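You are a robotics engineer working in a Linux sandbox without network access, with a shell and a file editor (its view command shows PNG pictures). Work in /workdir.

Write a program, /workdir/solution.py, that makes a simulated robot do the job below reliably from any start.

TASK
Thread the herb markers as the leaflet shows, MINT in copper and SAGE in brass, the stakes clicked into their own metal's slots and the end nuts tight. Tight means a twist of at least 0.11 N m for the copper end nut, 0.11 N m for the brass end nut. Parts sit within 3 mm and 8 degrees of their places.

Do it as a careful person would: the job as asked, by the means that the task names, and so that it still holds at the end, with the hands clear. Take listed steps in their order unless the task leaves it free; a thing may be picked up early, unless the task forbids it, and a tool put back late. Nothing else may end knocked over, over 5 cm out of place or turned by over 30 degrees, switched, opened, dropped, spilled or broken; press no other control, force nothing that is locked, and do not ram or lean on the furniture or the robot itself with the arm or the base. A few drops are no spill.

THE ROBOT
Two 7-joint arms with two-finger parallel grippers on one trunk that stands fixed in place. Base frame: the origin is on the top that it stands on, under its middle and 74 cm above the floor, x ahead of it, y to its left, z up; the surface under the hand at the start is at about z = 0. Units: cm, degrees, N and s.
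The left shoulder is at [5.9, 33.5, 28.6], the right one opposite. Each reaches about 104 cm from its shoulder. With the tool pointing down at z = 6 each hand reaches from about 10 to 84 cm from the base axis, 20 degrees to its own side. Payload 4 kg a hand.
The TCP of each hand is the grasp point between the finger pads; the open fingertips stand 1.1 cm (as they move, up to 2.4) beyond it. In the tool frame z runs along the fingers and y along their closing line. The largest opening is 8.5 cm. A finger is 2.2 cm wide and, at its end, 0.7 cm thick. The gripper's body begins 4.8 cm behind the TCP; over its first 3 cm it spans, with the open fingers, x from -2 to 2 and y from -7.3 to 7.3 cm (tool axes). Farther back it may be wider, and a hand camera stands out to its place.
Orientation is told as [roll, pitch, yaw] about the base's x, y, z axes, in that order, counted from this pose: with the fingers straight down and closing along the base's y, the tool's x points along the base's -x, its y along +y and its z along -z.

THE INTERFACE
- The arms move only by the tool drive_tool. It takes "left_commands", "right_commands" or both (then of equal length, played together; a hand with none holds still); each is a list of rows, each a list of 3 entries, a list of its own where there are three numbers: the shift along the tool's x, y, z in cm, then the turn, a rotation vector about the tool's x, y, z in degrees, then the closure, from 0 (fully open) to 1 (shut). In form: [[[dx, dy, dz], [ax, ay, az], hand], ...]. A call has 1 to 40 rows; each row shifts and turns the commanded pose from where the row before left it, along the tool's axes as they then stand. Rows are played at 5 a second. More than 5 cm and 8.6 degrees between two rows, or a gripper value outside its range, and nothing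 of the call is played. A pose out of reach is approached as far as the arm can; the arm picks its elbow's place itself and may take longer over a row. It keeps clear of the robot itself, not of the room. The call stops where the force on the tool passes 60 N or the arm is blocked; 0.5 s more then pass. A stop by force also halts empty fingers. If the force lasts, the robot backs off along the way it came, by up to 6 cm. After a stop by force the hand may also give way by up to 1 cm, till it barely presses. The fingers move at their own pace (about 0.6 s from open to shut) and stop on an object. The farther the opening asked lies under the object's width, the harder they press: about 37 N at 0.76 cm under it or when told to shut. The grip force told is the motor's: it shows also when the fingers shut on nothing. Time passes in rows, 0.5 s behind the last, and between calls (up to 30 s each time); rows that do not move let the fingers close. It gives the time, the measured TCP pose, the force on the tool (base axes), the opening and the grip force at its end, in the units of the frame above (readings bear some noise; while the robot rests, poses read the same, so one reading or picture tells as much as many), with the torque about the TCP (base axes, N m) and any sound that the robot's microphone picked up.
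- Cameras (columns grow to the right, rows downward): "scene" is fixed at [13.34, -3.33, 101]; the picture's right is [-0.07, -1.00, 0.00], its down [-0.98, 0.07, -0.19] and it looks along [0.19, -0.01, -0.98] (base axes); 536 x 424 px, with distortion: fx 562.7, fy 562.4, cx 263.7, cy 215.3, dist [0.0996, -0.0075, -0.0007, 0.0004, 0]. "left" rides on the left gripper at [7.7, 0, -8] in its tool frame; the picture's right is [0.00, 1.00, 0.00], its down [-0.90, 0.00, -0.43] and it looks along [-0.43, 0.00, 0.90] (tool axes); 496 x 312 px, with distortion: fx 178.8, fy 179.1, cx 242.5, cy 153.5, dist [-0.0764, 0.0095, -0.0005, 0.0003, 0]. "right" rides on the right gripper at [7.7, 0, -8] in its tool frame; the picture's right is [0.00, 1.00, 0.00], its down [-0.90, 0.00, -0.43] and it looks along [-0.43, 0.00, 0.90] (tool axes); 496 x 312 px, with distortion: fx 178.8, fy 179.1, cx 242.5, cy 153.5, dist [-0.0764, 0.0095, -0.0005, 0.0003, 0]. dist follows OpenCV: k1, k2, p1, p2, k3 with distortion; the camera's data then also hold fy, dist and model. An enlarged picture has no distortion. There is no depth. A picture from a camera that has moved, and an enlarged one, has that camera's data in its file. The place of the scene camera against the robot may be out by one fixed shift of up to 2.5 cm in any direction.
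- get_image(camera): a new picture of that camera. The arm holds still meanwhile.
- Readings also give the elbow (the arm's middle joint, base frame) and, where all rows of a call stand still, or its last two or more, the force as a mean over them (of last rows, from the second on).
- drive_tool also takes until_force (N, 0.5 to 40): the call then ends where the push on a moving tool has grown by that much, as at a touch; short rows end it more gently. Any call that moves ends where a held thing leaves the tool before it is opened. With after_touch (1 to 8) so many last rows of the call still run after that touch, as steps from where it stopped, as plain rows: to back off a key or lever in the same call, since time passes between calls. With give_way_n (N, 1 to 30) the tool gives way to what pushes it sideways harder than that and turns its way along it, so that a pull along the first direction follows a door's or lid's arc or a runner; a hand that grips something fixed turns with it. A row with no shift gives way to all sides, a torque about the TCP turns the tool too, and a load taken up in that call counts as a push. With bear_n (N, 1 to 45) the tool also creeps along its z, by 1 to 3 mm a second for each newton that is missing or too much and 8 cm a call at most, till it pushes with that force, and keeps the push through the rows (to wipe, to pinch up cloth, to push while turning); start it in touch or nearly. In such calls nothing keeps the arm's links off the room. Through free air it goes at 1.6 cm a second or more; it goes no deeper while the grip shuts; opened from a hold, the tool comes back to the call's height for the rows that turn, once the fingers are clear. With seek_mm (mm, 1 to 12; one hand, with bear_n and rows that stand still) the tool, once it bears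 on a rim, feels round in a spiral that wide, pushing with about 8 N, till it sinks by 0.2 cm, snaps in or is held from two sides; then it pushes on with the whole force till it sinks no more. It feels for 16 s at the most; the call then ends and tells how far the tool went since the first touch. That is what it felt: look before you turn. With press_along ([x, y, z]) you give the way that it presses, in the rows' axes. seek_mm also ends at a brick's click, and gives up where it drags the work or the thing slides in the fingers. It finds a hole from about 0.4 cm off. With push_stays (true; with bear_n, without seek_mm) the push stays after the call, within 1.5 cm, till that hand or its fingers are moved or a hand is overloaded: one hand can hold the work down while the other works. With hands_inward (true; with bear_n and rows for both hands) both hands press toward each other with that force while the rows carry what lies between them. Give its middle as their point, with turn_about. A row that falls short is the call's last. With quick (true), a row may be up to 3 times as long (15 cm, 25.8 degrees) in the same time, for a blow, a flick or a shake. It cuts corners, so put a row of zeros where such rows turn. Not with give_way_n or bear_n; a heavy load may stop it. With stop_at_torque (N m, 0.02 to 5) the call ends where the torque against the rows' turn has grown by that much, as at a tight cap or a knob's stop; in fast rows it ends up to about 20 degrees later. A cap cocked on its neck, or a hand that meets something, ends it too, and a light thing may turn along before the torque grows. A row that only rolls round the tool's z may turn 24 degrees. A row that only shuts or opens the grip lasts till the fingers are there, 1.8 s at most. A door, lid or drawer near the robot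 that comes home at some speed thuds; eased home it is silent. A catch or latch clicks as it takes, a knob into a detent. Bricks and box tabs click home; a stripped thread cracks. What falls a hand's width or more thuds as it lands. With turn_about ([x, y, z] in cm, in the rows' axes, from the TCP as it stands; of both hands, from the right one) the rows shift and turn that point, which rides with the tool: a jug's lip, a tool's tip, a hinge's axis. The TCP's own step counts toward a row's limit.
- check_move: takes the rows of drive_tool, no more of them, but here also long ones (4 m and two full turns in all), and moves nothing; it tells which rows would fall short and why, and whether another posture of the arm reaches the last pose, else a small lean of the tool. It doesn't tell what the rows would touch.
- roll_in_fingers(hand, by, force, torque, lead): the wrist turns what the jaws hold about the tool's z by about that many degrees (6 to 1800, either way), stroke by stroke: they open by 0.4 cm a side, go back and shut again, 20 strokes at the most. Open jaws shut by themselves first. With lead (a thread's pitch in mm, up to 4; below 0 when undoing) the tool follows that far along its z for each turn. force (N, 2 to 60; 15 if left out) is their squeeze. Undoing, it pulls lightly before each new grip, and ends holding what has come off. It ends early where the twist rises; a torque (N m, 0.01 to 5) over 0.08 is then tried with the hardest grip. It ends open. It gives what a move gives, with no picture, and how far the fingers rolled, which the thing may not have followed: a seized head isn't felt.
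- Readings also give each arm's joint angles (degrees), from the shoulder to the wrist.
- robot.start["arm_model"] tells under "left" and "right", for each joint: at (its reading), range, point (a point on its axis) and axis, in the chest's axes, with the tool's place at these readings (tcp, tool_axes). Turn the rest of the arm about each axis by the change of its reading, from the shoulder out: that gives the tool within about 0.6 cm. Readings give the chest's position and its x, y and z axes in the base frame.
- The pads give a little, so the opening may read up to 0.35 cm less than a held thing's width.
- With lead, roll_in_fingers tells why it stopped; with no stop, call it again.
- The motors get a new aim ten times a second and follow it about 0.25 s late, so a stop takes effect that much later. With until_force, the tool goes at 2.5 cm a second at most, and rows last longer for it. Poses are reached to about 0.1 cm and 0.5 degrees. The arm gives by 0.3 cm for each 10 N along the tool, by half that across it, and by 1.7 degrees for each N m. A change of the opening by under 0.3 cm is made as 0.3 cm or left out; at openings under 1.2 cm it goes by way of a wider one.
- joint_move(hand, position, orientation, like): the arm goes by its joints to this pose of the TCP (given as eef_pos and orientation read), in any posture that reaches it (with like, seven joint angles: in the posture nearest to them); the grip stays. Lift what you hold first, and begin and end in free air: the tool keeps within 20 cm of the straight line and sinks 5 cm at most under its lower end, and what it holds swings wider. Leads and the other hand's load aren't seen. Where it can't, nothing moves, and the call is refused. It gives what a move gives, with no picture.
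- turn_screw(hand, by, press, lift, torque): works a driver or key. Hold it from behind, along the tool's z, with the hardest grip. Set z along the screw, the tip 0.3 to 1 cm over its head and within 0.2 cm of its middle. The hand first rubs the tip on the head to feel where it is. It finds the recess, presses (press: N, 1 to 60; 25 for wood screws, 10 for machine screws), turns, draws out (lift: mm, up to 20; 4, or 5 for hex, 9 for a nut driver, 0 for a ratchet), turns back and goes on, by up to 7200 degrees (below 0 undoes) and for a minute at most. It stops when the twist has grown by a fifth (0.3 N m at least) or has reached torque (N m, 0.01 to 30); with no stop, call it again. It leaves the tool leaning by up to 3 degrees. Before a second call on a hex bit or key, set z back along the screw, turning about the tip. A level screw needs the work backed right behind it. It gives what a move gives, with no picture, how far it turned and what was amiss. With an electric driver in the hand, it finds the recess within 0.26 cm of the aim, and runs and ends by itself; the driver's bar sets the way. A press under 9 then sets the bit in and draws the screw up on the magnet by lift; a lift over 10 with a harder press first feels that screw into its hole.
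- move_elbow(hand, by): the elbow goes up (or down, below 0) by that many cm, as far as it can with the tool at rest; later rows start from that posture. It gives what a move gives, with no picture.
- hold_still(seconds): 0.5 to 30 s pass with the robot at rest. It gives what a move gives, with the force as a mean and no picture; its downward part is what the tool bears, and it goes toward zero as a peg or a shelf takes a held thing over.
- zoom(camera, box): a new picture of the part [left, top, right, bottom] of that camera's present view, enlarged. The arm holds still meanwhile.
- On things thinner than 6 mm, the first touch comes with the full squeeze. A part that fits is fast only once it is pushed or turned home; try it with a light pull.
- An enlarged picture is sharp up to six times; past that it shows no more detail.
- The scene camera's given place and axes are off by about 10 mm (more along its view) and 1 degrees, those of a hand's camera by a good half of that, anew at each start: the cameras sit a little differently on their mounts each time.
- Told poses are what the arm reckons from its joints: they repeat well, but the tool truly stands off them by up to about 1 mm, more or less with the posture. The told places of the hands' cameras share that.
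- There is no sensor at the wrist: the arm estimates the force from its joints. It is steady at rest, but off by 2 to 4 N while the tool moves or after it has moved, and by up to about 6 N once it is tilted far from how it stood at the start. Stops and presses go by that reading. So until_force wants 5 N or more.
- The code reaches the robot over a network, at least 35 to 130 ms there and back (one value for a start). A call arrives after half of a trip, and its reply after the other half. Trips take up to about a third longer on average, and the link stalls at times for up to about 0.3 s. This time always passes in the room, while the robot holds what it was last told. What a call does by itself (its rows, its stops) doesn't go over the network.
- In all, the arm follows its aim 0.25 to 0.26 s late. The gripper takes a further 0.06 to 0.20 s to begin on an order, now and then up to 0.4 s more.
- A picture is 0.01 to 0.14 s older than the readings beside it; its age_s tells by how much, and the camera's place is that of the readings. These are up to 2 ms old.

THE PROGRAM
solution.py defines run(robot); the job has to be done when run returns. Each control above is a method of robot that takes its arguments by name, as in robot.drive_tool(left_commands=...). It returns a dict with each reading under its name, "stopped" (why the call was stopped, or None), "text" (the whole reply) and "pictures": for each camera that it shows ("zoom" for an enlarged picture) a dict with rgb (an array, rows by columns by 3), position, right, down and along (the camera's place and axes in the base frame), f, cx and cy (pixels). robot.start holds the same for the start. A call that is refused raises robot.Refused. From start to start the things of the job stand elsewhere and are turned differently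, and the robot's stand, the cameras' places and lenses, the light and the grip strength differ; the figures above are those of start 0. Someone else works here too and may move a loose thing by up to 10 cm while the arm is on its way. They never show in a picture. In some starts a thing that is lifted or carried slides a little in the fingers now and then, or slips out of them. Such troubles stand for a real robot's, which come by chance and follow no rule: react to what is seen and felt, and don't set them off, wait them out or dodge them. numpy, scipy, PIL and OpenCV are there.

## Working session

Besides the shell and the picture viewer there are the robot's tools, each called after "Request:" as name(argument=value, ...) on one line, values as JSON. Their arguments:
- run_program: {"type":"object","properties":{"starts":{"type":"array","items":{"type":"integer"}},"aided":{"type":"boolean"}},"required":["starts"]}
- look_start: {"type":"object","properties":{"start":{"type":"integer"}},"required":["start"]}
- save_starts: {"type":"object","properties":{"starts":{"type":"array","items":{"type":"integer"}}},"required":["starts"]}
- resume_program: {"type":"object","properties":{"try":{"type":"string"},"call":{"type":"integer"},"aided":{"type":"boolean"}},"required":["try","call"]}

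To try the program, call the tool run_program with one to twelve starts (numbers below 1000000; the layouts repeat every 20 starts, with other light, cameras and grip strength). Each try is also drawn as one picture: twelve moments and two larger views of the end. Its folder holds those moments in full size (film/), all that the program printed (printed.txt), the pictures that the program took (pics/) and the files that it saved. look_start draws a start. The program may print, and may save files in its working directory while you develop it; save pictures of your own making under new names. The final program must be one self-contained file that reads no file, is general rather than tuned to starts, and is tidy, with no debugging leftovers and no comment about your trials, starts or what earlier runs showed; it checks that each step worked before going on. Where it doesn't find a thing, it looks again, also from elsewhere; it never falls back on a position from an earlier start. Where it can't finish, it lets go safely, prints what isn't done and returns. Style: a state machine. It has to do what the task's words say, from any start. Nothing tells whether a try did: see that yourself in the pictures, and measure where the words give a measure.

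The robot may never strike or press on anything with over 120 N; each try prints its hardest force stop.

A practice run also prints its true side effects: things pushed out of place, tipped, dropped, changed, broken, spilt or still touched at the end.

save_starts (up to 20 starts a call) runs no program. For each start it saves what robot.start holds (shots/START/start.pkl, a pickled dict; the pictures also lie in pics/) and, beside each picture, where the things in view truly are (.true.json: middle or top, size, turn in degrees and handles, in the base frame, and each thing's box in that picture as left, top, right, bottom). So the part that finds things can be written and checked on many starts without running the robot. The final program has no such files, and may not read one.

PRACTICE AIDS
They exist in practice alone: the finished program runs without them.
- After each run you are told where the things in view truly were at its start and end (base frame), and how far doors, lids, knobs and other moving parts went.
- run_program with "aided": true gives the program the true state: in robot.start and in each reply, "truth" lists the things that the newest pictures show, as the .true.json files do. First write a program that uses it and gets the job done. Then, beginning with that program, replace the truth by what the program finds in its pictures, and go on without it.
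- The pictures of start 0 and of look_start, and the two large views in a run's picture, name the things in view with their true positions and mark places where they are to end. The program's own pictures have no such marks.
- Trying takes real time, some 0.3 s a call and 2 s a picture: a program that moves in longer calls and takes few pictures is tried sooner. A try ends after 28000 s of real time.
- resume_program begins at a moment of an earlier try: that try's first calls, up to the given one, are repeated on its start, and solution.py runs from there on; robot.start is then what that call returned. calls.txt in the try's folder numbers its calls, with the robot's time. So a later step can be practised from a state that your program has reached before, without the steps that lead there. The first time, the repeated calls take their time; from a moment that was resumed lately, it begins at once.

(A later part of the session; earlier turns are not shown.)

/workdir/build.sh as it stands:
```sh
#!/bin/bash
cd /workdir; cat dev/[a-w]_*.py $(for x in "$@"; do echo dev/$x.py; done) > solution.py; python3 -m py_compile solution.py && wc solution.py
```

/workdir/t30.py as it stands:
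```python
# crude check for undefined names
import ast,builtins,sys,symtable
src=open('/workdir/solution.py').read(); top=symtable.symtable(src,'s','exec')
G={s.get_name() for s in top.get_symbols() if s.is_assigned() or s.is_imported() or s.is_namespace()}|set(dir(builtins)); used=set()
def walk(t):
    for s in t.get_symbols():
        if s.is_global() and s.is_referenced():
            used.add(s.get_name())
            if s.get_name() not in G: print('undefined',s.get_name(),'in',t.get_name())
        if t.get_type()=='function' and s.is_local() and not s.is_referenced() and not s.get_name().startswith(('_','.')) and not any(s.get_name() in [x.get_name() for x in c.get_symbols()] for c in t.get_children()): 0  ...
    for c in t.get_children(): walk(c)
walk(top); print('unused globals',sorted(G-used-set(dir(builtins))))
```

```bash
cd /workdir && ./build.sh && awk 'length>120' solution.py && python3 t30.py && cp solution.py /tmp/sol_C.py && cp -r dev /tmp/dev_ctx13a && ./build.sh x_log && cat summ.py
```

```text
  2487  15242 125372 solution.py
unused globals ['Step', '_', 'pattern', 'run']
  2604  15905 134324 solution.py
# summ.py NNN : compact story of each try
import sys,glob,re
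for p in sorted(glob.glob(f'/workdir/runs/{sys.argv[1]}_start*/trace.txt'),key=lambda p:int(re.search(r'start(\d+)',p)[1])):
    L=open(p).read().split('\n'); out=[]; cur=''; n=0
    for l in L:
        m=re.match(r'== (\w+) after #(\d+) t=(\d+) : ?(.*)',l)
        if m:
            st,n=m[1],m[2]
            if st=='NEXT_STEP': out.append(' |'+(m[4].split(' on ')[0].replace(' bead','').replace(' stake in its slot','St').replace(' end nut','Nut').replace('copper','Cu').replace('brass','Br').replace('glass','gl')))
            elif st in('SEARCH','SET_DOWN','SQUARE','RETAKE'): out.append(f' {st.lower()}@{n}')
            elif st=='CHECK' and cur=='CHECK': out.append(f' recheck@{n}')
            cur=st
        elif 'SETBACK' in l: out.append(f'\n   [{cur}@{n}: {l.strip()[8:90]}]')
        elif 'seek_mm' in l: out.append(' seek'+(re.search(r'first touch: (\[.*?\])',l) or [0,'?'])[1].replace(' ',''))
        elif 'recognise' in l and '-> None' in l: out.append(f' unrec@{n}')
        elif 'leant' in l or 'thud' in l or 'crack' in l or 'left the' in l: out.append(f'\n   <{l.split()[0]} {l[l.index("F["):][15:130]}>')
        elif l.startswith(('Traceback','peak')) or 'Error' in l: out.append('\n   '+l[:150])
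        elif 'in_fingers: agree' in l:
            m=re.search(r'change \[(.*?)\] ([\d.]+)',l); c=[float(x) for x in m[1].split()]
            if max(map(abs,c))>(.3 if cur=='PICK_PART' else .15) or float(m[2])>4: out.append(f' slid@{n}({cur[:4]} {c} {m[2]})')
        elif 'hanging_stake: share' in l and 'None' not in l:
            m=re.search(r'foot moved \[(.*?)\]',l); c=[float(x) for x in m[1].split()]
            if max(map(abs,c))>.3: out.append(f' swung@{n}{c}')
        elif re.search(r'(in_fingers|hanging_stake|offered_stake|on_axis):.*None',l): out.append(f' {l.split(":")[0].strip()}None@{n}')
    t=''.join(out); print(p.split('/')[-2]+':'+(t if len(t)<1500 else t[:1100]+' ... '+t[-300:]))
```

Request:
run_program(starts=[34,40,41,42,44,45,46,48,51])

```text
start 34: the program ran to its end; ended at 1564 s after 657 calls; force stops 0; side effects: none; picture: runs/036_start34/film.png
truly, at the start (base frame, cm): threading jig middle [28.6, 4.0, 3.7], turned -147.0 degrees; round glass bead middle [38.5, -28.8, 1.4], turned 37.0 degrees; teal letter bead middle [33.7, 18.5, 1.7], turned -17.0 degrees; pink letter bead middle [32.7, 36.0, 1.7], turned -78.0 degrees; yellow letter bead middle [22.7, 16.3, 0.9], turned -39.0 degrees; red letter bead middle [38.6, 31.8, 1.7], turned -161.0 degrees; round glass bead middle [20.3, -12.1, 0.9], turned 94.0 degrees; blue letter bead middle [25.8, 41.8, 0.9], turned -146.0 degrees; green letter bead middle [32.0, 31.4, 1.7], turned 16.0 degrees; orange letter bead middle [20.4, 28.1, 0.9], turned 89.0 degrees; purple letter bead middle [27.4, 16.1, 0.9], turned -105.0 degrees; copper marker stake middle [32.4, -12.9, 2.8], turned -90.0 degrees; copper end nut middle [43.1, -13.5, 1.7], turned 59.0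 degrees; brass marker stake middle [32.4, -18.4, 2.8], turned -90.0 degrees; brass end nut middle [27.2, -24.8, 1.7], turned 148.0 degrees; leaflet middle [57.2, 6.0, 13.3], turned -87.0 degrees
truly, at the end (base frame, cm): threading jig middle [28.7, 3.9, 3.7], turned -147.0 degrees; round glass bead middle [24.9, 1.4, 9.2], turned 71.0 degrees; teal letter bead middle [32.5, 6.3, 10.7], turned -56.0 degrees; pink letter bead middle [32.5, 6.3, 12.5], turned -147.0 degrees; yellow letter bead middle [32.5, 6.3, 14.3], turned 33.0 degrees; red letter bead middle [32.5, 6.3, 16.1], turned 122.0 degrees; round glass bead middle [32.5, 6.4, 9.2], turned 128.0 degrees; blue letter bead middle [24.9, 1.4, 10.7], turned -147.0 degrees; green letter bead middle [25.0, 1.5, 12.5], turned -57.0 degrees; orange letter bead middle [24.9, 1.4, 14.3], turned -57.0 degrees; purple letter bead middle [25.0, 1.4, 16.1], turned -57.0 degrees; copper marker stake middle [32.5, 6.3, 9.5], turned 33.0 degrees; copper end nut middle [32.5, 6.3, 17.9], turned 99.0 degrees; brass marker stake middle [24.9, 1.5, 9.5], turned 33.0 degrees; brass end nut middle [24.9, 1.5, 17.9], turned -10.0 degrees; teal t-shirt middle [38.0, -43.7, 3.2], its own corners (two of the hem, then the upper outer ends) [[38.4, -51.6, 0.1], [37.6, -44.4, 0.1], [47.8, -38.8, 0.1], [30.3, -49.2, 0.1]], the middle of its top edge [40.2, -35.3, 0.5], 20% lying open
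PICK_PART: it has slipped out of the fingers

start 40: the program ran to its end; ended at 1386 s after 579 calls; force stops 0; side effects: none; picture: runs/036_start40/film.png
truly, at the start (base frame, cm): threading jig middle [38.7, -6.2, 3.7], turned 1.0 degrees; round glass bead middle [48.5, -35.2, 1.4], turned 125.0 degrees; teal letter bead middle [38.1, 18.9, 1.7], turned 172.0 degrees; pink letter bead middle [31.5, 16.4, 1.7], turned 53.0 degrees; yellow letter bead middle [33.8, 6.4, 1.3], turned 43.0 degrees; red letter bead middle [28.1, 22.8, 1.7], turned 85.0 degrees; round glass bead middle [37.9, -18.6, 0.6], turned -98.0 degrees; blue letter bead middle [46.9, 6.8, 0.9], turned 118.0 degrees; green letter bead middle [32.1, 11.6, 1.7], turned -154.0 degrees; orange letter bead middle [36.8, 15.0, 1.7], turned -122.0 degrees; purple letter bead middle [34.5, 27.4, 1.7], turned 97.0 degrees; copper marker stake middle [38.0, -23.5, 2.8], turned -90.0 degrees; copper end nut middle [43.4, -18.7, 0.9], turned -30.0 degrees; brass marker stake middle [38.0, -29.0, 2.8], turned -90.0 degrees; brass end nut middle [25.5, -29.9, 0.9], turned 120.0 degrees; white letter bead middle [42.4, 15.9, 1.7], turned -87.0 degrees
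truly, at the end (base frame, cm): threading jig middle [38.8, -6.3, 3.7], turned 1.0 degrees; round glass bead middle [43.3, -6.3, 9.2], turned 89.0 degrees; teal letter bead middle [34.3, -6.4, 10.7], turned -179.0 degrees; pink letter bead middle [34.3, -6.3, 12.5], turned 91.0 degrees; yellow letter bead middle [34.3, -6.4, 14.3], turned 1.0 degrees; red letter bead middle [34.3, -6.4, 16.1], turned 90.0 degrees; round glass bead middle [34.3, -6.4, 9.2], turned -131.0 degrees; blue letter bead middle [43.3, -6.3, 10.7], turned 92.0 degrees; green letter bead middle [43.3, -6.3, 12.5], turned -90.0 degrees; orange letter bead middle [43.3, -6.3, 14.3], turned 179.0 degrees; purple letter bead middle [43.3, -6.3, 16.1], turned 88.0 degrees; copper marker stake middle [34.3, -6.3, 9.5], turned 1.0 degrees; copper end nut middle [34.3, -6.3, 17.9], turned -90.0 degrees; brass marker stake middle [43.3, -6.2, 9.5], turned 1.0 degrees; brass end nut middle [43.3, -6.2, 17.9], turned 85.0 degrees; teal t-shirt middle [43.0, -53.7, 3.2], its own corners (two of the hem, then the upper outer ends) [[43.5, -61.6, 0.1], [42.6, -54.4, 0.1], [52.8, -48.7, 0.1], [35.3, -59.2, 0.1]], the middle of its top edge [45.2, -45.3, 0.5], 20% lying open

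start 41: the program ran to its end; ended at 1505 s after 661 calls; force stops 0; side effects: none; picture: runs/036_start41/film.png
truly, at the start (base frame, cm): threading jig middle [27.6, -6.2, 3.7], turned 82.0 degrees; round glass bead middle [21.2, -33.1, 1.4], turned 96.0 degrees; teal letter bead middle [22.9, 29.2, 1.7], turned 6.0 degrees; pink letter bead middle [29.2, 10.3, 1.7], turned -99.0 degrees; yellow letter bead middle [20.7, 13.2, 1.7], turned -41.0 degrees; red letter bead middle [15.1, 29.5, 0.9], turned 77.0 degrees; round glass bead middle [21.1, -18.6, 0.6], turned 133.0 degrees; blue letter bead middle [32.3, 24.9, 1.7], turned 2.0 degrees; green letter bead middle [27.4, 19.3, 1.7], turned 120.0 degrees; orange letter bead middle [18.1, 21.5, 1.7], turned -6.0 degrees; purple letter bead middle [37.3, 23.1, 1.2], turned 24.0 degrees; copper marker stake middle [28.0, -23.5, 2.8], turned -90.0 degrees; copper end nut middle [35.5, -33.6, 1.7], turned -143.0 degrees; brass marker stake middle [28.0, -29.0, 2.8], turned -90.0 degrees; brass end nut middle [25.6, -38.4, 1.7], turned -51.0 degrees; leaflet middle [52.4, 4.5, 13.3], turned -89.0 degrees
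truly, at the end (base frame, cm): threading jig middle [27.6, -6.3, 3.7], turned 82.0 degrees; round glass bead middle [28.2, -1.9, 9.2], turned 54.0 degrees; teal letter bead middle [27.0, -10.8, 10.7], turned -98.0 degrees; pink letter bead middle [26.9, -10.7, 12.5], turned -98.0 degrees; yellow letter bead middle [27.0, -10.8, 14.3], turned -8.0 degrees; red letter bead middle [27.0, -10.8, 16.1], turned -99.0 degrees; round glass bead middle [27.0, -10.8, 9.2], turned 86.0 degrees; blue letter bead middle [28.2, -1.9, 10.7], turned -8.0 degrees; green letter bead middle [28.2, -1.8, 12.5], turned 82.0 degrees; orange letter bead middle [28.2, -1.9, 14.3], turned -99.0 degrees; purple letter bead middle [28.2, -1.9, 16.1], turned -9.0 degrees; copper marker stake middle [26.9, -10.8, 9.5], turned 82.0 degrees; copper end nut middle [26.9, -10.8, 17.9], turned 53.0 degrees; brass marker stake middle [28.2, -1.8, 9.5], turned 82.0 degrees; brass end nut middle [28.2, -1.8, 17.9], turned 134.0 degrees; purple cloth middle [41.8, 43.3, 1.6], its own corners [[38.3, 54.5, 0.1], [32.9, 41.1, 1.3], [39.1, 27.6, 2.2], [52.8, 45.7, 0.1]], 37% lying open

start 42: the program ran to its end; ended at 1580 s after 777 calls; force stops 0; side effects: none; picture: runs/036_start42/film.png
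truly, at the start (base frame, cm): threading jig middle [23.5, -5.4, 3.7], turned -136.0 degrees; round glass bead middle [18.8, -33.2, 1.4], turned 25.0 degrees; teal letter bead middle [33.6, 20.0, 0.9], turned 70.0 degrees; pink letter bead middle [20.2, 19.5, 1.7], turned -95.0 degrees; yellow letter bead middle [28.5, 25.7, 1.7], turned -163.0 degrees; red letter bead middle [25.2, 21.1, 1.7], turned -96.0 degrees; round glass bead middle [16.7, -39.8, 1.4], turned -180.0 degrees; blue letter bead middle [13.6, 10.0, 1.7], turned -137.0 degrees; green letter bead middle [24.1, 30.9, 1.2], turned -161.0 degrees; orange letter bead middle [22.0, 14.9, 1.7], turned -117.0 degrees; purple letter bead middle [11.7, 13.6, 0.9], turned -4.0 degrees; copper marker stake middle [23.0, -23.5, 2.8], turned -90.0 degrees; copper end nut middle [20.8, -38.3, 1.7], turned 6.0 degrees; brass marker stake middle [23.0, -29.0, 2.8], turned -90.0 degrees; brass end nut middle [21.1, -17.9, 0.8], turned -11.0 degrees; leaflet middle [46.8, -0.1, 13.3], turned -90.0 degrees
truly, at the end (base frame, cm): threading jig middle [23.5, -5.4, 3.7], turned -137.0 degrees; round glass bead middle [20.2, -8.5, 9.2], turned 31.0 degrees; teal letter bead middle [26.7, -2.3, 10.7], turned 135.0 degrees; pink letter bead middle [26.8, -2.3, 12.5], turned -45.0 degrees; yellow letter bead middle [26.7, -2.2, 14.3], turned -135.0 degrees; red letter bead middle [26.8, -2.3, 16.1], turned -135.0 degrees; round glass bead middle [26.7, -2.2, 9.2], turned 26.0 degrees; blue letter bead middle [20.3, -8.5, 10.7], turned -135.0 degrees; green letter bead middle [20.2, -8.5, 12.5], turned 45.0 degrees; orange letter bead middle [20.3, -8.4, 14.3], turned -135.0 degrees; purple letter bead middle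 [20.2, -8.5, 16.1], turned 45.0 degrees; copper marker stake middle [26.7, -2.3, 9.5], turned 43.0 degrees; copper end nut middle [35.5, -13.1, 0.8], turned -150.0 degrees; brass marker stake middle [20.2, -8.4, 9.5], turned 43.0 degrees; brass end nut middle [21.1, -17.9, 0.8], turned -11.0 degrees; purple cloth middle [36.7, 43.4, 1.6], its own corners [[33.3, 54.6, 0.1], [27.9, 41.1, 1.3], [34.1, 27.6, 2.2], [47.8, 45.7, 0.1]], 37% lying open
PICK_PART: the fingers met something on their way down
THREAD: it has slipped out of the fingers
CHECK: not to be seen: copper end nut on the copper stake
PICK_PART: there is no way to grasp the copper end nut
PICK_PART: there is no way to grasp the copper end nut
PICK_PART: there is no way to grasp the copper end nut
PICK_PART: there is no way to grasp the copper end nut
PICK_PART: there is no way to grasp the copper end nut
PICK_PART: there is no way to grasp the copper end nut
PICK_PART: there is no way to grasp the copper end nut
PICK_PART: there is no way to grasp the copper end nut
PICK_PART: there is no way to grasp the copper end nut
PICK_PART: there is no way to grasp the copper end nut
PICK_PART: there is no way to grasp the copper end nut
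Not done: copper end nut on the copper stake
Not done: brass end nut on the brass stake

start 44: the program ran to its end; ended at 1470 s after 643 calls; force stops 0; side effects: none; picture: runs/036_start44/film.png
truly, at the start (base frame, cm): threading jig middle [29.8, -10.7, 3.7], turned 164.0 degrees; round glass bead middle [16.1, -23.7, 0.6], turned 12.0 degrees; teal letter bead middle [37.1, 6.7, 0.9], turned -100.0 degrees; pink letter bead middle [26.9, 10.7, 1.7], turned -98.0 degrees; yellow letter bead middle [37.4, 17.9, 0.9], turned 32.0 degrees; red letter bead middle [26.9, 16.4, 1.7], turned -109.0 degrees; round glass bead middle [23.8, -34.5, 1.4], turned -112.0 degrees; blue letter bead middle [21.2, 10.5, 1.7], turned -6.0 degrees; green letter bead middle [20.1, 27.3, 1.7], turned -26.0 degrees; orange letter bead middle [16.9, 11.1, 1.3], turned 49.0 degrees; purple letter bead middle [17.1, 19.2, 1.4], turned -139.0 degrees; copper marker stake middle [28.3, -25.1, 2.8], turned -90.0 degrees; copper end nut middle [34.3, -41.2, 1.7], turned -32.0 degrees; brass marker stake middle [28.3, -30.6, 2.8], turned -90.0 degrees; brass end nut middle [43.1, -34.7, 0.8], turned -145.0 degrees; teal t-shirt middle [33.0, -53.7, 3.2], its own corners (two of the hem, then the upper outer ends) [[33.5, -61.6, 0.1], [32.6, -54.4, 0.1], [42.8, -48.7, 0.1], [25.3, -59.2, 0.1]], the middle of its top edge [35.2, -45.3, 0.5], 20% lying open
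truly, at the end (base frame, cm): threading jig middle [29.8, -10.8, 3.7], turned 164.0 degrees; round glass bead middle [34.1, -12.1, 9.2], turned 87.0 degrees; teal letter bead middle [34.2, -12.1, 10.7], turned -105.0 degrees; pink letter bead middle [34.1, -12.0, 12.5], turned -106.0 degrees; yellow letter bead middle [34.1, -12.0, 14.3], turned -16.0 degrees; red letter bead middle [34.2, -12.1, 16.1], turned -107.0 degrees; round glass bead middle [25.5, -9.5, 9.2], turned -130.0 degrees; blue letter bead middle [25.5, -9.5, 10.7], turned -15.0 degrees; green letter bead middle [25.5, -9.5, 12.5], turned -106.0 degrees; orange letter bead middle [25.5, -9.5, 14.3], turned 164.0 degrees; purple letter bead middle [25.4, -9.5, 16.1], turned -107.0 degrees; copper marker stake middle [34.1, -12.0, 9.5], turned -17.0 degrees; copper end nut middle [34.1, -12.0, 17.9], turned -138.0 degrees; brass marker stake middle [25.5, -9.6, 9.5], turned -16.0 degrees; brass end nut middle [25.5, -9.6, 17.9], turned -78.0 degrees; purple cloth middle [41.7, 43.4, 1.6], its own corners [[38.3, 54.6, 0.1], [32.9, 41.1, 1.3], [39.1, 27.6, 2.2], [52.8, 45.7, 0.1]], 37% lying open

start 45: the program ran to its end; ended at 1584 s after 733 calls; force stops 0; side effects: none; picture: runs/036_start45/film.png
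truly, at the start (base frame, cm): threading jig middle [25.1, -1.9, 3.7], turned -52.0 degrees; round glass bead middle [18.4, -27.7, 1.4], turned -69.0 degrees; teal letter bead middle [28.6, 32.6, 1.7], turned 36.0 degrees; pink letter bead middle [23.7, 34.0, 1.7], turned 62.0 degrees; yellow letter bead middle [24.4, 14.7, 1.7], turned -157.0 degrees; red letter bead middle [38.1, 16.5, 0.9], turned -71.0 degrees; round glass bead middle [15.6, -15.9, 0.9], turned 90.0 degrees; blue letter bead middle [17.5, 11.2, 0.9], turned -144.0 degrees; green letter bead middle [16.4, 19.5, 0.9], turned -62.0 degrees; orange letter bead middle [20.9, 23.7, 1.7], turned 125.0 degrees; purple letter bead middle [19.4, 14.9, 1.7], turned -108.0 degrees; copper marker stake middle [28.0, -18.5, 2.8], turned -90.0 degrees; copper end nut middle [29.2, -36.6, 0.8], turned -177.0 degrees; brass marker stake middle [28.0, -24.0, 2.8], turned -90.0 degrees; brass end nut middle [22.0, -33.4, 1.7], turned 75.0 degrees; leaflet middle [51.9, 1.6, 13.3], turned -91.0 degrees
truly, at the end (base frame, cm): threading jig middle [25.2, -1.9, 3.7], turned -52.0 degrees; round glass bead middle [27.9, -5.6, 9.2], turned -90.0 degrees; teal letter bead middle [22.5, 1.6, 10.7], turned -52.0 degrees; pink letter bead middle [22.5, 1.6, 12.5], turned -52.0 degrees; yellow letter bead middle [22.5, 1.6, 14.3], turned -142.0 degrees; red letter bead middle [22.5, 1.6, 16.1], turned -52.0 degrees; round glass bead middle [22.4, 1.6, 9.2], turned -130.0 degrees; blue letter bead middle [27.9, -5.5, 10.7], turned -141.0 degrees; green letter bead middle [27.9, -5.6, 12.5], turned -51.0 degrees; orange letter bead middle [28.0, -5.5, 14.3], turned 127.0 degrees; purple letter bead middle [28.0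, -5.5, 16.1], turned -53.0 degrees; copper marker stake middle [22.4, 1.6, 9.5], turned -57.0 degrees; copper end nut middle [22.4, 1.6, 17.9], turned -2.0 degrees; brass marker stake middle [27.9, -5.5, 9.5], turned -52.0 degrees; brass end nut middle [27.9, -5.5, 17.9], turned -103.0 degrees; teal t-shirt middle [32.9, -48.6, 3.1], its own corners (two of the hem, then the upper outer ends) [[33.5, -56.6, 0.1], [32.6, -49.4, 0.1], [42.8, -43.7, 0.1], [25.3, -54.2, 0.1]], the middle of its top edge [35.2, -40.3, 0.5], 20% lying open

start 46: the program ran to its end; ended at 1509 s after 633 calls; force stops 0; side effects: none; picture: runs/036_start46/film.png
truly, at the start (base frame, cm): threading jig middle [35.1, -7.4, 3.7], turned -97.0 degrees; round glass bead middle [34.7, -39.4, 1.4], turned -30.0 degrees; teal letter bead middle [31.4, 26.1, 1.7], turned -124.0 degrees; pink letter bead middle [21.7, 14.7, 0.9], turned 72.0 degrees; yellow letter bead middle [42.9, 10.8, 0.9], turned -80.0 degrees; red letter bead middle [31.4, 5.5, 0.9], turned -33.0 degrees; round glass bead middle [20.1, -25.3, 0.9], turned 77.0 degrees; blue letter bead middle [25.3, 6.3, 0.9], turned -170.0 degrees; green letter bead middle [34.6, 31.0, 0.9], turned -56.0 degrees; orange letter bead middle [24.2, 28.6, 1.7], turned 155.0 degrees; purple letter bead middle [25.7, 13.9, 1.7], turned 1.0 degrees; copper marker stake middle [33.0, -23.5, 2.8], turned -90.0 degrees; copper end nut middle [30.0, -32.4, 1.7], turned -75.0 degrees; brass marker stake middle [33.0, -29.0, 2.8], turned -90.0 degrees; brass end nut middle [42.1, -39.9, 1.7], turned -104.0 degrees; leaflet middle [56.1, 0.9, 13.3], turned -91.0 degrees
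truly, at the end (base frame, cm): threading jig middle [35.1, -7.4, 3.7], turned -97.0 degrees; round glass bead middle [34.5, -11.8, 9.2], turned -7.0 degrees; teal letter bead middle [35.7, -2.8, 10.7], turned -8.0 degrees; pink letter bead middle [35.8, -2.9, 12.5], turned 83.0 degrees; yellow letter bead middle [35.7, -2.8, 14.3], turned -8.0 degrees; red letter bead middle [35.7, -2.8, 16.1], turned -7.0 degrees; round glass bead middle [35.7, -3.0, 9.2], turned 135.0 degrees; blue letter bead middle [34.5, -11.8, 10.7], turned 172.0 degrees; green letter bead middle [34.6, -11.8, 12.5], turned -99.0 degrees; orange letter bead middle [34.5, -11.8, 14.3], turned 170.0 degrees; purple letter bead middle [34.6, -11.8, 16.1], turned -10.0 degrees; copper marker stake middle [35.7, -2.9, 9.5], turned 83.0 degrees; copper end nut middle [35.7, -2.9, 17.9], turned 151.0 degrees; brass marker stake middle [34.6, -11.8, 9.5], turned 84.0 degrees; brass end nut middle [34.6, -11.8, 17.9], turned 60.0 degrees; purple cloth middle [46.8, 43.3, 1.6], its own corners [[43.3, 54.5, 0.1], [37.9, 41.1, 1.3], [44.1, 27.6, 2.2], [57.8, 45.7, 0.1]], 37% lying open
PICK_PART: the fingers did not close on it

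start 48: the program ran to its end; ended at 1566 s after 677 calls; force stops 0; side effects: none; picture: runs/036_start48/film.png
truly, at the start (base frame, cm): threading jig middle [29.5, 7.5, 3.7], turned -14.0 degrees; teal letter bead middle [16.4, 40.2, 0.9], turned -98.0 degrees; pink letter bead middle [19.6, 19.0, 1.7], turned -9.0 degrees; yellow letter bead middle [24.2, 24.8, 1.7], turned -53.0 degrees; red letter bead middle [28.1, 20.3, 1.7], turned -84.0 degrees; round glass bead middle [37.2, -9.3, 0.9], turned -177.0 degrees; blue letter bead middle [15.3, 26.5, 0.9], turned -113.0 degrees; green letter bead middle [26.5, 36.1, 1.7], turned 69.0 degrees; orange letter bead middle [36.5, 16.5, 0.9], turned -164.0 degrees; purple letter bead middle [23.0, 37.3, 1.7], turned -162.0 degrees; copper marker stake middle [28.0, -13.5, 2.8], turned -90.0 degrees; copper end nut middle [26.6, -31.1, 0.9], turned -137.0 degrees; brass marker stake middle [28.0, -19.0, 2.8], turned -90.0 degrees; brass end nut middle [39.8, -15.3, 0.9], turned -104.0 degrees; leaflet middle [52.7, 11.4, 13.3], turned -89.0 degrees; grey letter bead middle [32.4, 20.7, 1.7], turned -80.0 degrees
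truly, at the end (base frame, cm): threading jig middle [29.6, 7.5, 3.7], turned -14.0 degrees; round glass bead middle [33.9, 6.5, 9.2], turned -57.0 degrees; teal letter bead middle [25.2, 8.6, 10.7], turned -103.0 degrees; pink letter bead middle [25.2, 8.6, 12.5], turned -14.0 degrees; yellow letter bead middle [25.2, 8.6, 14.3], turned -14.0 degrees; red letter bead middle [25.3, 8.6, 16.1], turned -104.0 degrees; round glass bead middle [25.2, 8.6, 9.2], turned 165.0 degrees; blue letter bead middle [34.0, 6.4, 10.7], turned 166.0 degrees; green letter bead middle [33.9, 6.5, 12.5], turned 76.0 degrees; orange letter bead middle [34.0, 6.4, 14.3], turned 167.0 degrees; purple letter bead middle [33.9, 6.5, 16.1], turned 165.0 degrees; copper marker stake middle [25.2, 8.6, 9.5], turned -14.0 degrees; copper end nut middle [25.2, 8.6, 17.9], turned 27.0 degrees; brass marker stake middle [33.9, 6.4, 9.5], turned -14.0 degrees; brass end nut middle [33.9, 6.4, 17.9], turned -70.0 degrees; teal t-shirt middle [33.0, -43.7, 3.2], its own corners (two of the hem, then the upper outer ends) [[33.5, -51.6, 0.1], [32.6, -44.4, 0.1], [42.8, -38.7, 0.1], [25.3, -49.2, 0.1]], the middle of its top edge [35.2, -35.3, 0.5], 20% lying open

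start 51: the program ran to its end; ended at 1549 s after 694 calls; force stops 0; side effects: none; picture: runs/036_start51/film.png
truly, at the start (base frame, cm): threading jig middle [31.7, 0.6, 3.7], turned -14.0 degrees; round glass bead middle [31.4, -31.2, 0.6], turned 17.0 degrees; teal letter bead middle [31.5, 34.9, 1.7], turned 130.0 degrees; pink letter bead middle [23.6, 29.8, 1.7], turned 144.0 degrees; yellow letter bead middle [41.2, 30.2, 1.7], turned -11.0 degrees; red letter bead middle [32.1, 41.1, 0.9], turned -9.0 degrees; round glass bead middle [20.0, -10.1, 0.9], turned -86.0 degrees; blue letter bead middle [21.6, 39.6, 0.9], turned 94.0 degrees; green letter bead middle [24.2, 36.5, 1.7], turned 15.0 degrees; orange letter bead middle [29.1, 24.3, 1.7], turned -123.0 degrees; purple letter bead middle [25.4, 20.0, 1.7], turned 132.0 degrees; copper marker stake middle [32.5, -12.9, 2.8], turned -89.0 degrees; copper end nut middle [23.3, -26.0, 1.7], turned 150.0 degrees; brass marker stake middle [32.6, -18.4, 2.8], turned -89.0 degrees; brass end nut middle [38.7, -27.1, 1.7], turned 177.0 degrees; leaflet middle [56.2, 6.7, 13.3], turned -87.0 degrees
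truly, at the end (base frame, cm): threading jig middle [31.7, 0.5, 3.7], turned -14.0 degrees; round glass bead middle [36.1, -0.5, 9.2], turned 75.0 degrees; teal letter bead middle [27.4, 1.6, 10.7], turned 77.0 degrees; pink letter bead middle [27.4, 1.6, 12.5], turned 166.0 degrees; yellow letter bead middle [27.4, 1.6, 14.3], turned -104.0 degrees; red letter bead middle [27.4, 1.6, 16.1], turned -14.0 degrees; round glass bead middle [27.4, 1.6, 9.2], turned 22.0 degrees; blue letter bead middle [36.1, -0.6, 10.7], turned -14.0 degrees; green letter bead middle [36.2, -0.5, 12.5], turned -15.0 degrees; orange letter bead middle [36.2, -0.6, 14.3], turned -106.0 degrees; purple letter bead middle [36.2, -0.6, 16.1], turned 163.0 degrees; copper marker stake middle [27.4, 1.6, 9.5], turned -14.0 degrees; copper end nut middle [27.4, 1.6, 17.9], turned 6.0 degrees; brass marker stake middle [36.1, -0.6, 9.5], turned -14.0 degrees; brass end nut middle [36.1, -0.6, 17.9], turned 68.0 degrees; teal t-shirt middle [38.0, -43.7, 3.2], its own corners (two of the hem, then the upper outer ends) [[38.5, -51.6, 0.1], [37.6, -44.4, 0.1], [47.8, -38.7, 0.1], [30.3, -49.2, 0.1]], the middle of its top edge [40.2, -35.3, 0.5], 20% lying open
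```

```bash
cd /workdir && python3 summ.py 036
```

```text
036_start34: |CuSt on_axisNone@77 |BrSt on_axisNone@121 |gl set_down@137 on_axisNone@167 |gl on_axisNone@192 |E set_down@209 set_down@229 |T |G |N |A set_down@354 set_down@373 |I |S |M |CuNut
   <#503 1] stopped in row 4 (right hand): the held thing left the tool; the commanded pose is now the measured one>
   [PICK_PART@495: it has slipped out of the fingers] search@505 on_axisNone@529 on_axisNone@579 |BrNut on_axisNone@600 on_axisNone@653 |
   peak MB 607 cpu 229
036_start40: |CuSt on_axisNone@78 |BrSt on_axisNone@123 |gl on_axisNone@149 |gl unrec@152 search@157 on_axisNone@195 |E |T |G |N |A |I seek[-0.24,0.11,-4.35] |S |M |CuNut on_axisNone@424 on_axisNone@477 |BrNut set_down@493 on_axisNone@522 on_axisNone@575 |
   peak MB 608 cpu 215
036_start41: |CuSt on_axisNone@82 |BrSt on_axisNone@126 |gl on_axisNone@153 |gl set_down@168 slid@168(SET_ [0.04, -0.0, -0.2] 1.2) on_axisNone@198 |E |T set_down@239 |G |N |A set_down@334 |I |S slid@398(PICK [0.0, -0.02, 0.39] 0.6) |M set_down@434 set_down@454 |CuNut on_axisNone@510 on_axisNone@561 |BrNut set_down@576 on_axisNone@604 on_axisNone@656 |
   peak MB 607 cpu 223
036_start42: |CuSt on_axisNone@79 |BrSt on_axisNone@128 |gl set_down@144 on_axisNone@172 |gl set_down@188 slid@206(THRE [0.11, -0.0, -0.36] 0.7) set_down@210 on_axisNone@239 |E |T
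   [PICK_PART@273: the fingers met something on their way down] search@281 set_down@297 set_down@315 |G slid@357(PICK [-0.11, -0.0, -0.52] 0.4) set_down@365 |N |A |I |S set_down@493 |M
   <#541 3] stopped (left hand): the held thing left the tool; the commanded pose is now the measured one>
   [THREAD@540: it has slipped out of the fingers] search@541 set_down@557 |CuNut set_down@602 slid@620(THRE [-0.21, 0.06, 0.04] 6.7)
   <#629 heard: thud, thud> on_axisNone@630 recheck@633 on_axisNone@633 recheck@636 on_axisNone@636 recheck@639 on_axisNone@639
   [CHECK@639: not to be seen: copper end nut on the copper stake] search@642 unrec@644 search@649 unrec@656 unrec@662 search@666
   [PICK_PART@673: there is no way to grasp the copper end nut] search@675
   [PICK_PART@683: there is no way to grasp the copper end nut] search@685
   [PICK_PART@693: there is no way to grasp the copper end nut] search@695
   [PICK_PART@703: ther ... RT@743: there is no way to grasp the copper end nut] search@745
   [PICK_PART@753: there is no way to grasp the copper end nut] search@755
   [PICK_PART@763: there is no way to grasp the copper end nut] search@765
   [PICK_PART@773: there is no way to grasp the copper end nut]
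   peak MB 608 cpu 484
036_start44: |CuSt on_axisNone@79 |BrSt on_axisNone@123 |gl set_down@140 on_axisNone@171 |gl set_down@187 on_axisNone@215 |E |T |G set_down@281 |N |A seek[0.3,0.09,-4.37] |I |S unrec@391 search@396 set_down@410 |M |CuNut on_axisNone@490 on_axisNone@543 |BrNut set_down@559 on_axisNone@588 on_axisNone@638 |
   peak MB 607 cpu 226
036_start45: |CuSt on_axisNone@77 |BrSt on_axisNone@122 |gl set_down@139 on_axisNone@167 |gl set_down@183 on_axisNone@211 |E |T |G set_down@279 seek[-0.01,0.17,-6.01] |N set_down@326 |A set_down@370 |I |S |M set_down@466 set_down@484 |CuNut set_down@532 set_down@551 slid@551(SET_ [-0.2, 0.02, -0.04] 4.9) on_axisNone@582 on_axisNone@633 |BrNut set_down@648 on_axisNone@676 on_axisNone@728 |
   peak MB 607 cpu 245
036_start46: |CuSt on_axisNone@79 |BrSt on_axisNone@123 |gl set_down@139 on_axisNone@167 |gl on_axisNone@192 |E |T
   [PICK_PART@226: the fingers did not close on it] search@234 |G |N |A |I set_down@357 |S |M set_down@429 set_down@449 |CuNut on_axisNone@504 on_axisNone@555 |BrNut on_axisNone@576 on_axisNone@629 |
   peak MB 601 cpu 222
036_start48: |CuSt on_axisNone@77 |BrSt on_axisNone@121 |gl set_down@137 on_axisNone@166 |gl set_down@182 on_axisNone@210 |E set_down@229 set_down@248 |T set_down@292 |G |N |A |I |S set_down@441 |M |CuNut set_down@515 on_axisNone@543 on_axisNone@596 |BrNut on_axisNone@622 on_axisNone@673 |
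   peak MB 606 cpu 228
036_start51: |CuSt on_axisNone@76 |BrSt on_axisNone@123 |gl set_down@139 on_axisNone@167 |gl on_axisNone@193 |E set_down@210 set_down@228 |T |G set_down@302 |N set_down@345 |A |I |S |M set_down@466 set_down@484 |CuNut set_down@531 on_axisNone@560 on_axisNone@610 |BrNut on_axisNone@637 on_axisNone@690 |
   peak MB 607 cpu 224
```

```bash
cd /workdir && cat dev/l_plan.py
```

```text
# ---------------------------------------------------------------- planning grasps

Grasp = collections.namedtuple("Grasp", "cost tool hover posture opening width held")
LEANS = np.arange(-25.0, 61.0, 5.0)
LEANING_UPS = np.column_stack([np.sin(np.radians(LEANS)), 0 * LEANS, -np.cos(np.radians(LEANS))])
APPROACH, LIFT = 6.0, 7.0
WIDEST = 1.9
STAKE_LEANS = (0, 10, -10, 18, -18, 30, -30, 45, -45)
STAKE_GRIPS = ([(COLLAR / 2, x, COLLAR_WIDTH, 3 * abs(x)) for x in (0, 0.7, -0.7)]
               + [(along, 0, ROD_WIDTH, 3 + along / 2) for along in (2.8, 4.5, 6.5)])


def padded_hand(*gaps):
    """The hand at several openings, with room to spare round all but its pads."""
    balls = np.unique(np.vstack([hand_balls(gap) for gap in gaps]), axis=0)
    return balls + np.outer(balls[:, 3] > 0, (0, 0, 0, 0.5))


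def swept(tools, width, spare, backs):
    """The hand at each tool pose, both open and shut on a width, and open on its way there from so far back."""
    on_the_way = [place_balls(tools @ pose(place=-back * Z), padded_hand(width + spare)) for back in backs]
    return np.concatenate([place_balls(tools, padded_hand(width, width + spare)), *on_the_way], axis=1)


def readiness(kind, held, width):
    """A held part's tilt as a share of what threading allows; infinite if it is held too low or crookedly."""
    held = kind.righted(held, -Z)
    tips = carry(inverse(held), grid((-PAD_HALF, PAD_HALF), (-width / 2, width / 2), [fingertip(width)]))
    if tips[:, 2].min() < 0.05 - kind.half or width > WIDEST:
        return np.inf
    return angle_between(held[:3, 2], -Z) / (8 if kind.shape is NUT else 18)


def landings(kind, held, width):
    """For each lean of the tool, the cost of putting a held part down like that, and the TCP's height for it."""
    ups = LEANING_UPS @ held[:3, :3]
    upright = np.abs(ups[:, 2]) if kind.reversible else ups[:, 2]
    lying = np.abs(ups[:, :2]).max(axis=1) if kind.letter else np.linalg.norm(ups[:, :2], axis=1)
    tilts = np.degrees(np.arccos(np.clip([upright, lying], -1, 1)))
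    costs = np.where(tilts <= 20, (tilts / 12) ** 2 + [[0], [8]], 14 + tilts / 10).min(axis=0)
    resting = kind.depth(ups) - LEANING_UPS @ held[:3, 3]
    pads = PAD_HALF * np.abs(LEANING_UPS[:, 0]) - fingertip(width) * LEANING_UPS[:, 2]
    drops = np.maximum(pads + 0.15 - resting, 0.03)
    return costs + (LEANS / 45) ** 2 + 2 * drops + 12 * (drops > 0.6), resting + drops


def stake_balls(held):
    return np.column_stack([carry(held, np.linspace(*STAKE_ENDS, 14)), np.full(14, 0.7)])


def stake_landings(held):
    lowest = (LEANING_UPS @ stake_balls(held)[:, :3].T).min(axis=1)
    return 6 * np.abs(LEANING_UPS @ held[:3, 2]), 1.0 - lowest


def prospect(kind, held, width):
    """What it will cost to get a part that is held like this on to its rod."""
    tilt = readiness(kind, held, width)
    return 3 * tilt if tilt < 0.7 else 4 + landings(kind, held, width)[0].min()


def pinches(kind, frame):
    """Closing lines for the fingers: each with the part's width, its axes once squeezed, and a cost."""
    axes = frame[:3, :3]
    if kind.letter:
        lines = [(sign * axis, 2 * kind.half) for axis in axes.T for sign in (1, -1)]
    else:
        level = unit(np.cross(axes[:, 2], Z) + 1e-3 * np.cross(axes[:, 2], X))
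        lines = [(line, 2 * kind.radius) for line in turn(axes[:, 2], np.arange(0, 360, 15)) @ level]
        lines += [(sign * axes[:, 2], 2 * kind.half) for sign in (1, -1)]
    for line, width in lines:
        slope = abs(angle_between(line, Z) - 90)
        for share in ((1, 0.5, 0) if kind.letter and slope > 10 else (1,)) if slope < 42 else ():
            levelled = unit(line * (1, 1, share))
            yield levelled, width, swing(line, levelled) @ axes, slope * (0.06 - 0.04 * share)
        for askew in (-30, -15, 15, 30, 45) if kind.letter and slope < 10 else ():
            crooked = turn(Z, askew) @ line
            yield crooked, 2 * kind.half * np.abs(crooked @ axes).sum(), axes, 10


def plan_grasp(rig, hand, spot):
    """The grasp of a part that promises the least trouble, or None."""
    kind, options = spot.kind, []
    for line, width, axes, cost in pinches(kind, spot.frame):
        down = unit(line * line[2] - Z)
        for lean in np.arange(-30, 61, 5):
            rotation = np.column_stack([np.cross(line, down), line, down]) @ turn(Y, lean)
            held = pose(rotation.T @ axes, (0, 0, fingertip(width) - kind.hold))
            repeats = sum(turn_between(pose(rotation), tool) < 35 for tool in spot.grasps)
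            own = cost + (lean / 50) ** 2 + 3 * repeats
            outlook = min(prospect(kind, shifted(held, x * X), width) for x in (-0.4, 0, 0.4))
            options.append((own + outlook, own, rotation, axes, width))
    near = {name: [block for block in blocks if block.distance(spot.place) < (16 if isinstance(name, Spot) else 40)]
            for name, blocks in rig.things.items() if name is not spot}
    floors = near.pop("workspace") + near.pop("boards")
    unsure = [block for name in list(near) if name == "cloths" or isinstance(name, Spot) and not name.kind
              for block in near.pop(name)]
    things = [block for blocks in near.values() for block in blocks] + rig.robot_blocks(hand)
    deeper = np.array([0, 0.3, 0.6, -0.35] if kind.letter else [0, 0.3, -0.2])
    offsets, best = grid((0, 0.4, -0.4, 0.7, -0.7), kind.hold + deeper), Grasp(np.inf, *[None] * 6)
    for bound, own, rotation, axes, width in sorted(options, key=lambda option: option[0]):
        if bound >= best.cost:
            break
        tool = pose(rotation, spot.place - rotation[:, 2] * (fingertip(width) - kind.hold))
        posture, strain = rig.posture(hand, [tool @ pose(place=-APPROACH * Z), tool, shifted(tool, LIFT * Z)])
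        if bound + strain >= best.cost:
            continue
        for spare in (1.6, 0.8):
            helds = [pose(rotation.T @ axes, (x, 0, fingertip(width) - depth)) for x, depth in offsets]
            tools = np.array([pose(axes, spot.place) @ inverse(held) for held in helds])
            balls = swept(tools, width, spare, (1.2, 3, APPROACH))
            over_floor, room, leeway = clearance(balls, floors), clearance(balls, things), clearance(balls, unsure)
            costs = (own + strain + 0.8 * (spare < 1) + np.abs(offsets[:, 0]) + np.abs(offsets[:, 1] - kind.hold)
                     + 6 * np.maximum(0.28 - over_floor, 0) + 1.5 * np.maximum(1 - np.minimum(room, leeway), 0)
                     + 15 * (leeway < 0.05) + 1.5 * (offsets[:, 1] < 0))
            for k in np.flatnonzero((over_floor > 0.1) & (room > 0.05)):
                cost = costs[k] + prospect(kind, helds[k], width)
                if cost < best.cost:
                    hover = tools[k] @ pose(place=-APPROACH * Z)
                    best = Grasp(cost, tools[k], hover, posture, width + spare, width, helds[k])
    return best if best.tool is not None else None


def righting_strain(rig, hand, kind, part):
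    """What it will cost to take a lying part from the side of its top, so that it can be stood up."""
    costs = [8.0]
    for yaw in heading(part[:3, 2]) + np.array([0, 180] if kind.reversible else [0]):
        for rotation in (downward(yaw + 180, -25), downward(yaw, 55)):
            tools = [pose(rotation, part[:3, 3] - rotation[:, 2] * back) for back in (2.2 + APPROACH, 2.2)]
            if rig.hand_room(hand, tools, 3.4, ("workspace", "boards"), NO_LOAD).min() > 0.8:
                costs.append(rig.posture(hand, tools)[1])
    return min(costs)


def plan_set_down(rig, bench, hand, kind, held, width):
    """Tool poses above and at a free place for a part (as upright as can be) or a stake (as flat), and a posture."""
    costs, heights = landings(kind, held, width) if kind else stake_landings(held)
    hand_shape, strains, best = padded_hand(width, width + 1.4), {}, (np.inf, None, None)
    floors, things = rig.things["workspace"] + rig.things["boards"], rig.blocks(but=("workspace", "boards"))
    places = bench.free_places(rig.tool(hand)[:3, 3])
    pairs = [(cost + far, k, place) for far, place in places for k, cost in enumerate(costs)]
    for rank, (bound, k, place) in enumerate(sorted(pairs, key=lambda pair: pair[0])):
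        if bound + rank / 50 >= best[0]:
            break
        rotations = [downward(yaw, LEANS[k]) for yaw in range(0, 360, 30)]
        lying = kind and abs((rotations[0] @ held[:3, 2])[2]) < 0.7
        tools = [pose(axes, place - (axes @ held[:3, 3]) * (1, 1, 0) + heights[k] * Z) for axes in rotations]
        rooms = clearance(place_balls(tools, np.vstack([hand_shape, rig.loads[hand]])), things + rig.robot_blocks(hand))
        for tool, over_floor, room in zip(tools, clearance(place_balls(tools, hand_shape), floors), rooms):
            if over_floor > 0.1 and room > 0.3:
                poses, key = [shifted(tool, LIFT * Z), tool], (*place, round(heading((tool @ held)[:3, 2])))
                posture, strain = rig.posture(hand, poses)
                cost = bound + max(1.5 - room, 0) + strain
                if lying and cost < best[0]:
                    if key not in strains:
                        strains[key] = righting_strain(rig, hand, kind, tool @ held)
                    cost += strains[key]
                best = min(best, (cost, poses, posture), key=lambda row: row[0])
    if best[1] is None:
        raise OutOfReach("there is no place to put it down")
    return best[1:]


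def rod_grasps(held):
    """Poses in a held stake's frame from which the other hand can take its rod end on, closing across the blade."""
    if carry(inverse(held), 2 * Z)[2] > COLLAR + 0.9 or abs(held[1, 2]) > 0.5:
        return []
    holder = [block.moved(inverse(held)) for block in hand_blocks(3.5)]
    grasps = [pose(np.column_stack([-side * X, side * Y, -Z]), Z * (ROD_TIP + PALM + 0.6)) for side in (1, -1)]
    return [grasp for grasp in grasps if clearance(place_balls(grasp, hand_balls(2.5)), holder).min() > 0.3]


def stake_pinches(stake):
    """Ways to grasp a lying stake, as a cost, a width and a tool pose: from both sides, or by the collar's faces."""
    axis = stake[:3, 2]
    for side, roll, lean, sunk, (along, x, width, bother) in itertools.product(
            (1, -1), (0, 12, -12, 24, -24), STAKE_LEANS, (0.6, 0.4, 0.18), STAKE_GRIPS):
        line = side * turn(axis, roll) @ unit(np.cross(Z, axis))
        rotation = np.column_stack([-side * axis, line, side * np.cross(line, axis)]) @ turn(Y, lean)
        yield (bother + abs(lean) / 15 + abs(roll) / 10 + 2 * (side < 0) + 4 * (0.6 - sunk), width,
               pose(rotation, carry(stake, Z * along) + rotation @ (x, 0, sunk - fingertip(width))))
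    over_blade, beside_blade = grid((0, -0.6, 0.6), [-0.37]), grid((-PAD_HALF - 0.37, PAD_HALF + 0.37), (0.5, 0.1))
    for side, spin, roll in itertools.product((1, -1), (0, 90, 180, 270), (0, 20, -20)):
        down = stake[:3, :3] @ turn(Z, spin + roll) @ X
        rotation = np.column_stack([side * np.cross(axis, down), side * axis, down])
        for x, sunk in (over_blade if spin % 180 else beside_blade) if down[2] < -0.6 else ():
            yield (3 + abs(roll) / 20 + abs(x) - sunk, COLLAR,
                   pose(rotation, carry(stake, Z * COLLAR / 2) + rotation @ (x, 0, sunk - fingertip(COLLAR))))


def plan_stake_grasp(rig, hand, metal, stake):
    """The grasp of a lying stake: one from which it can be handed over or, failing that, moved to a better place."""
    ways, options = list(stake_pinches(stake)), []
    blocks = [block for block in rig.blocks(but=(metal,)) + rig.robot_blocks(hand) if block.distance(stake[:3, 3]) < 45]
    for width, spare in itertools.product((COLLAR_WIDTH, COLLAR, ROD_WIDTH), (1.4, 0.8)):
        costs, _, tools = zip(*(way for way in ways if way[1] == width))
        balls = swept(tools, width, spare, (2.5, APPROACH))
        for cost, tool, room in zip(costs, tools, clearance(balls, blocks)):
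            if room > 0.05:
                awkward = not all(rod_grasps(shifted(inverse(tool) @ stake, x * X)) for x in (-0.3, 0.3))
                options.append((cost + (spare < 1) + 6 * awkward + 5 * max(0.25 - room, 0),
                                [tool @ pose(place=-APPROACH * Z), tool, shifted(tool, LIFT * Z)], width, spare))
    (hover, tool, _), posture, width, spare = rig.choose(hand, options)
    return Grasp(0, tool, hover, posture, width + spare, width, inverse(tool) @ stake)


def plan_hand_over(rig, giver, held):
    """The giver's pose and posture for offering a stake's rod, and the taker's grasp in the stake's frame."""
    taker, side, best = OTHER[giver], rig.arms[giver].side, (np.inf, None)
    spins = np.array([0, 180]) - heading(held[1, :3])
    for z, x, y, yaw, tilt, spin, grasp in itertools.product(
            (23, 28, 33), (27, 33, 39), (6, 14, 22), (0, 25, -25), (35, 50), spins, rod_grasps(held)):
        stake = pose(turn(Z, yaw) @ turn(X, side * tilt) @ turn(Z, spin), (x, side * y, z))
        giving, taking = stake @ inverse(held), [stake @ grasp @ pose(place=-9 * Z), stake @ grasp]
        if giving[2, 2] > 0 or best[0] < 1 + z / 50:
            continue
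        room = min(clearance(place_balls(giving, np.vstack([hand_balls(3.5), stake_balls(held)])), rig.blocks()).min(),
                   clearance(place_balls(taking, hand_balls(2.5)), rig.blocks()).min())
        if room > 2.5:
            posture, strain = rig.posture(giver, [giving, giving @ pose(place=-APPROACH * Z)])
            if strain + z / 50 < best[0]:
                cost = strain + rig.posture(taker, taking)[1] + z / 50
                best = min(best, (cost, (giving, posture, grasp)), key=lambda pair: pair[0])
    if best[1] is None:
        raise OutOfReach("there is no place to hand the stake over")
    return best[1]
```

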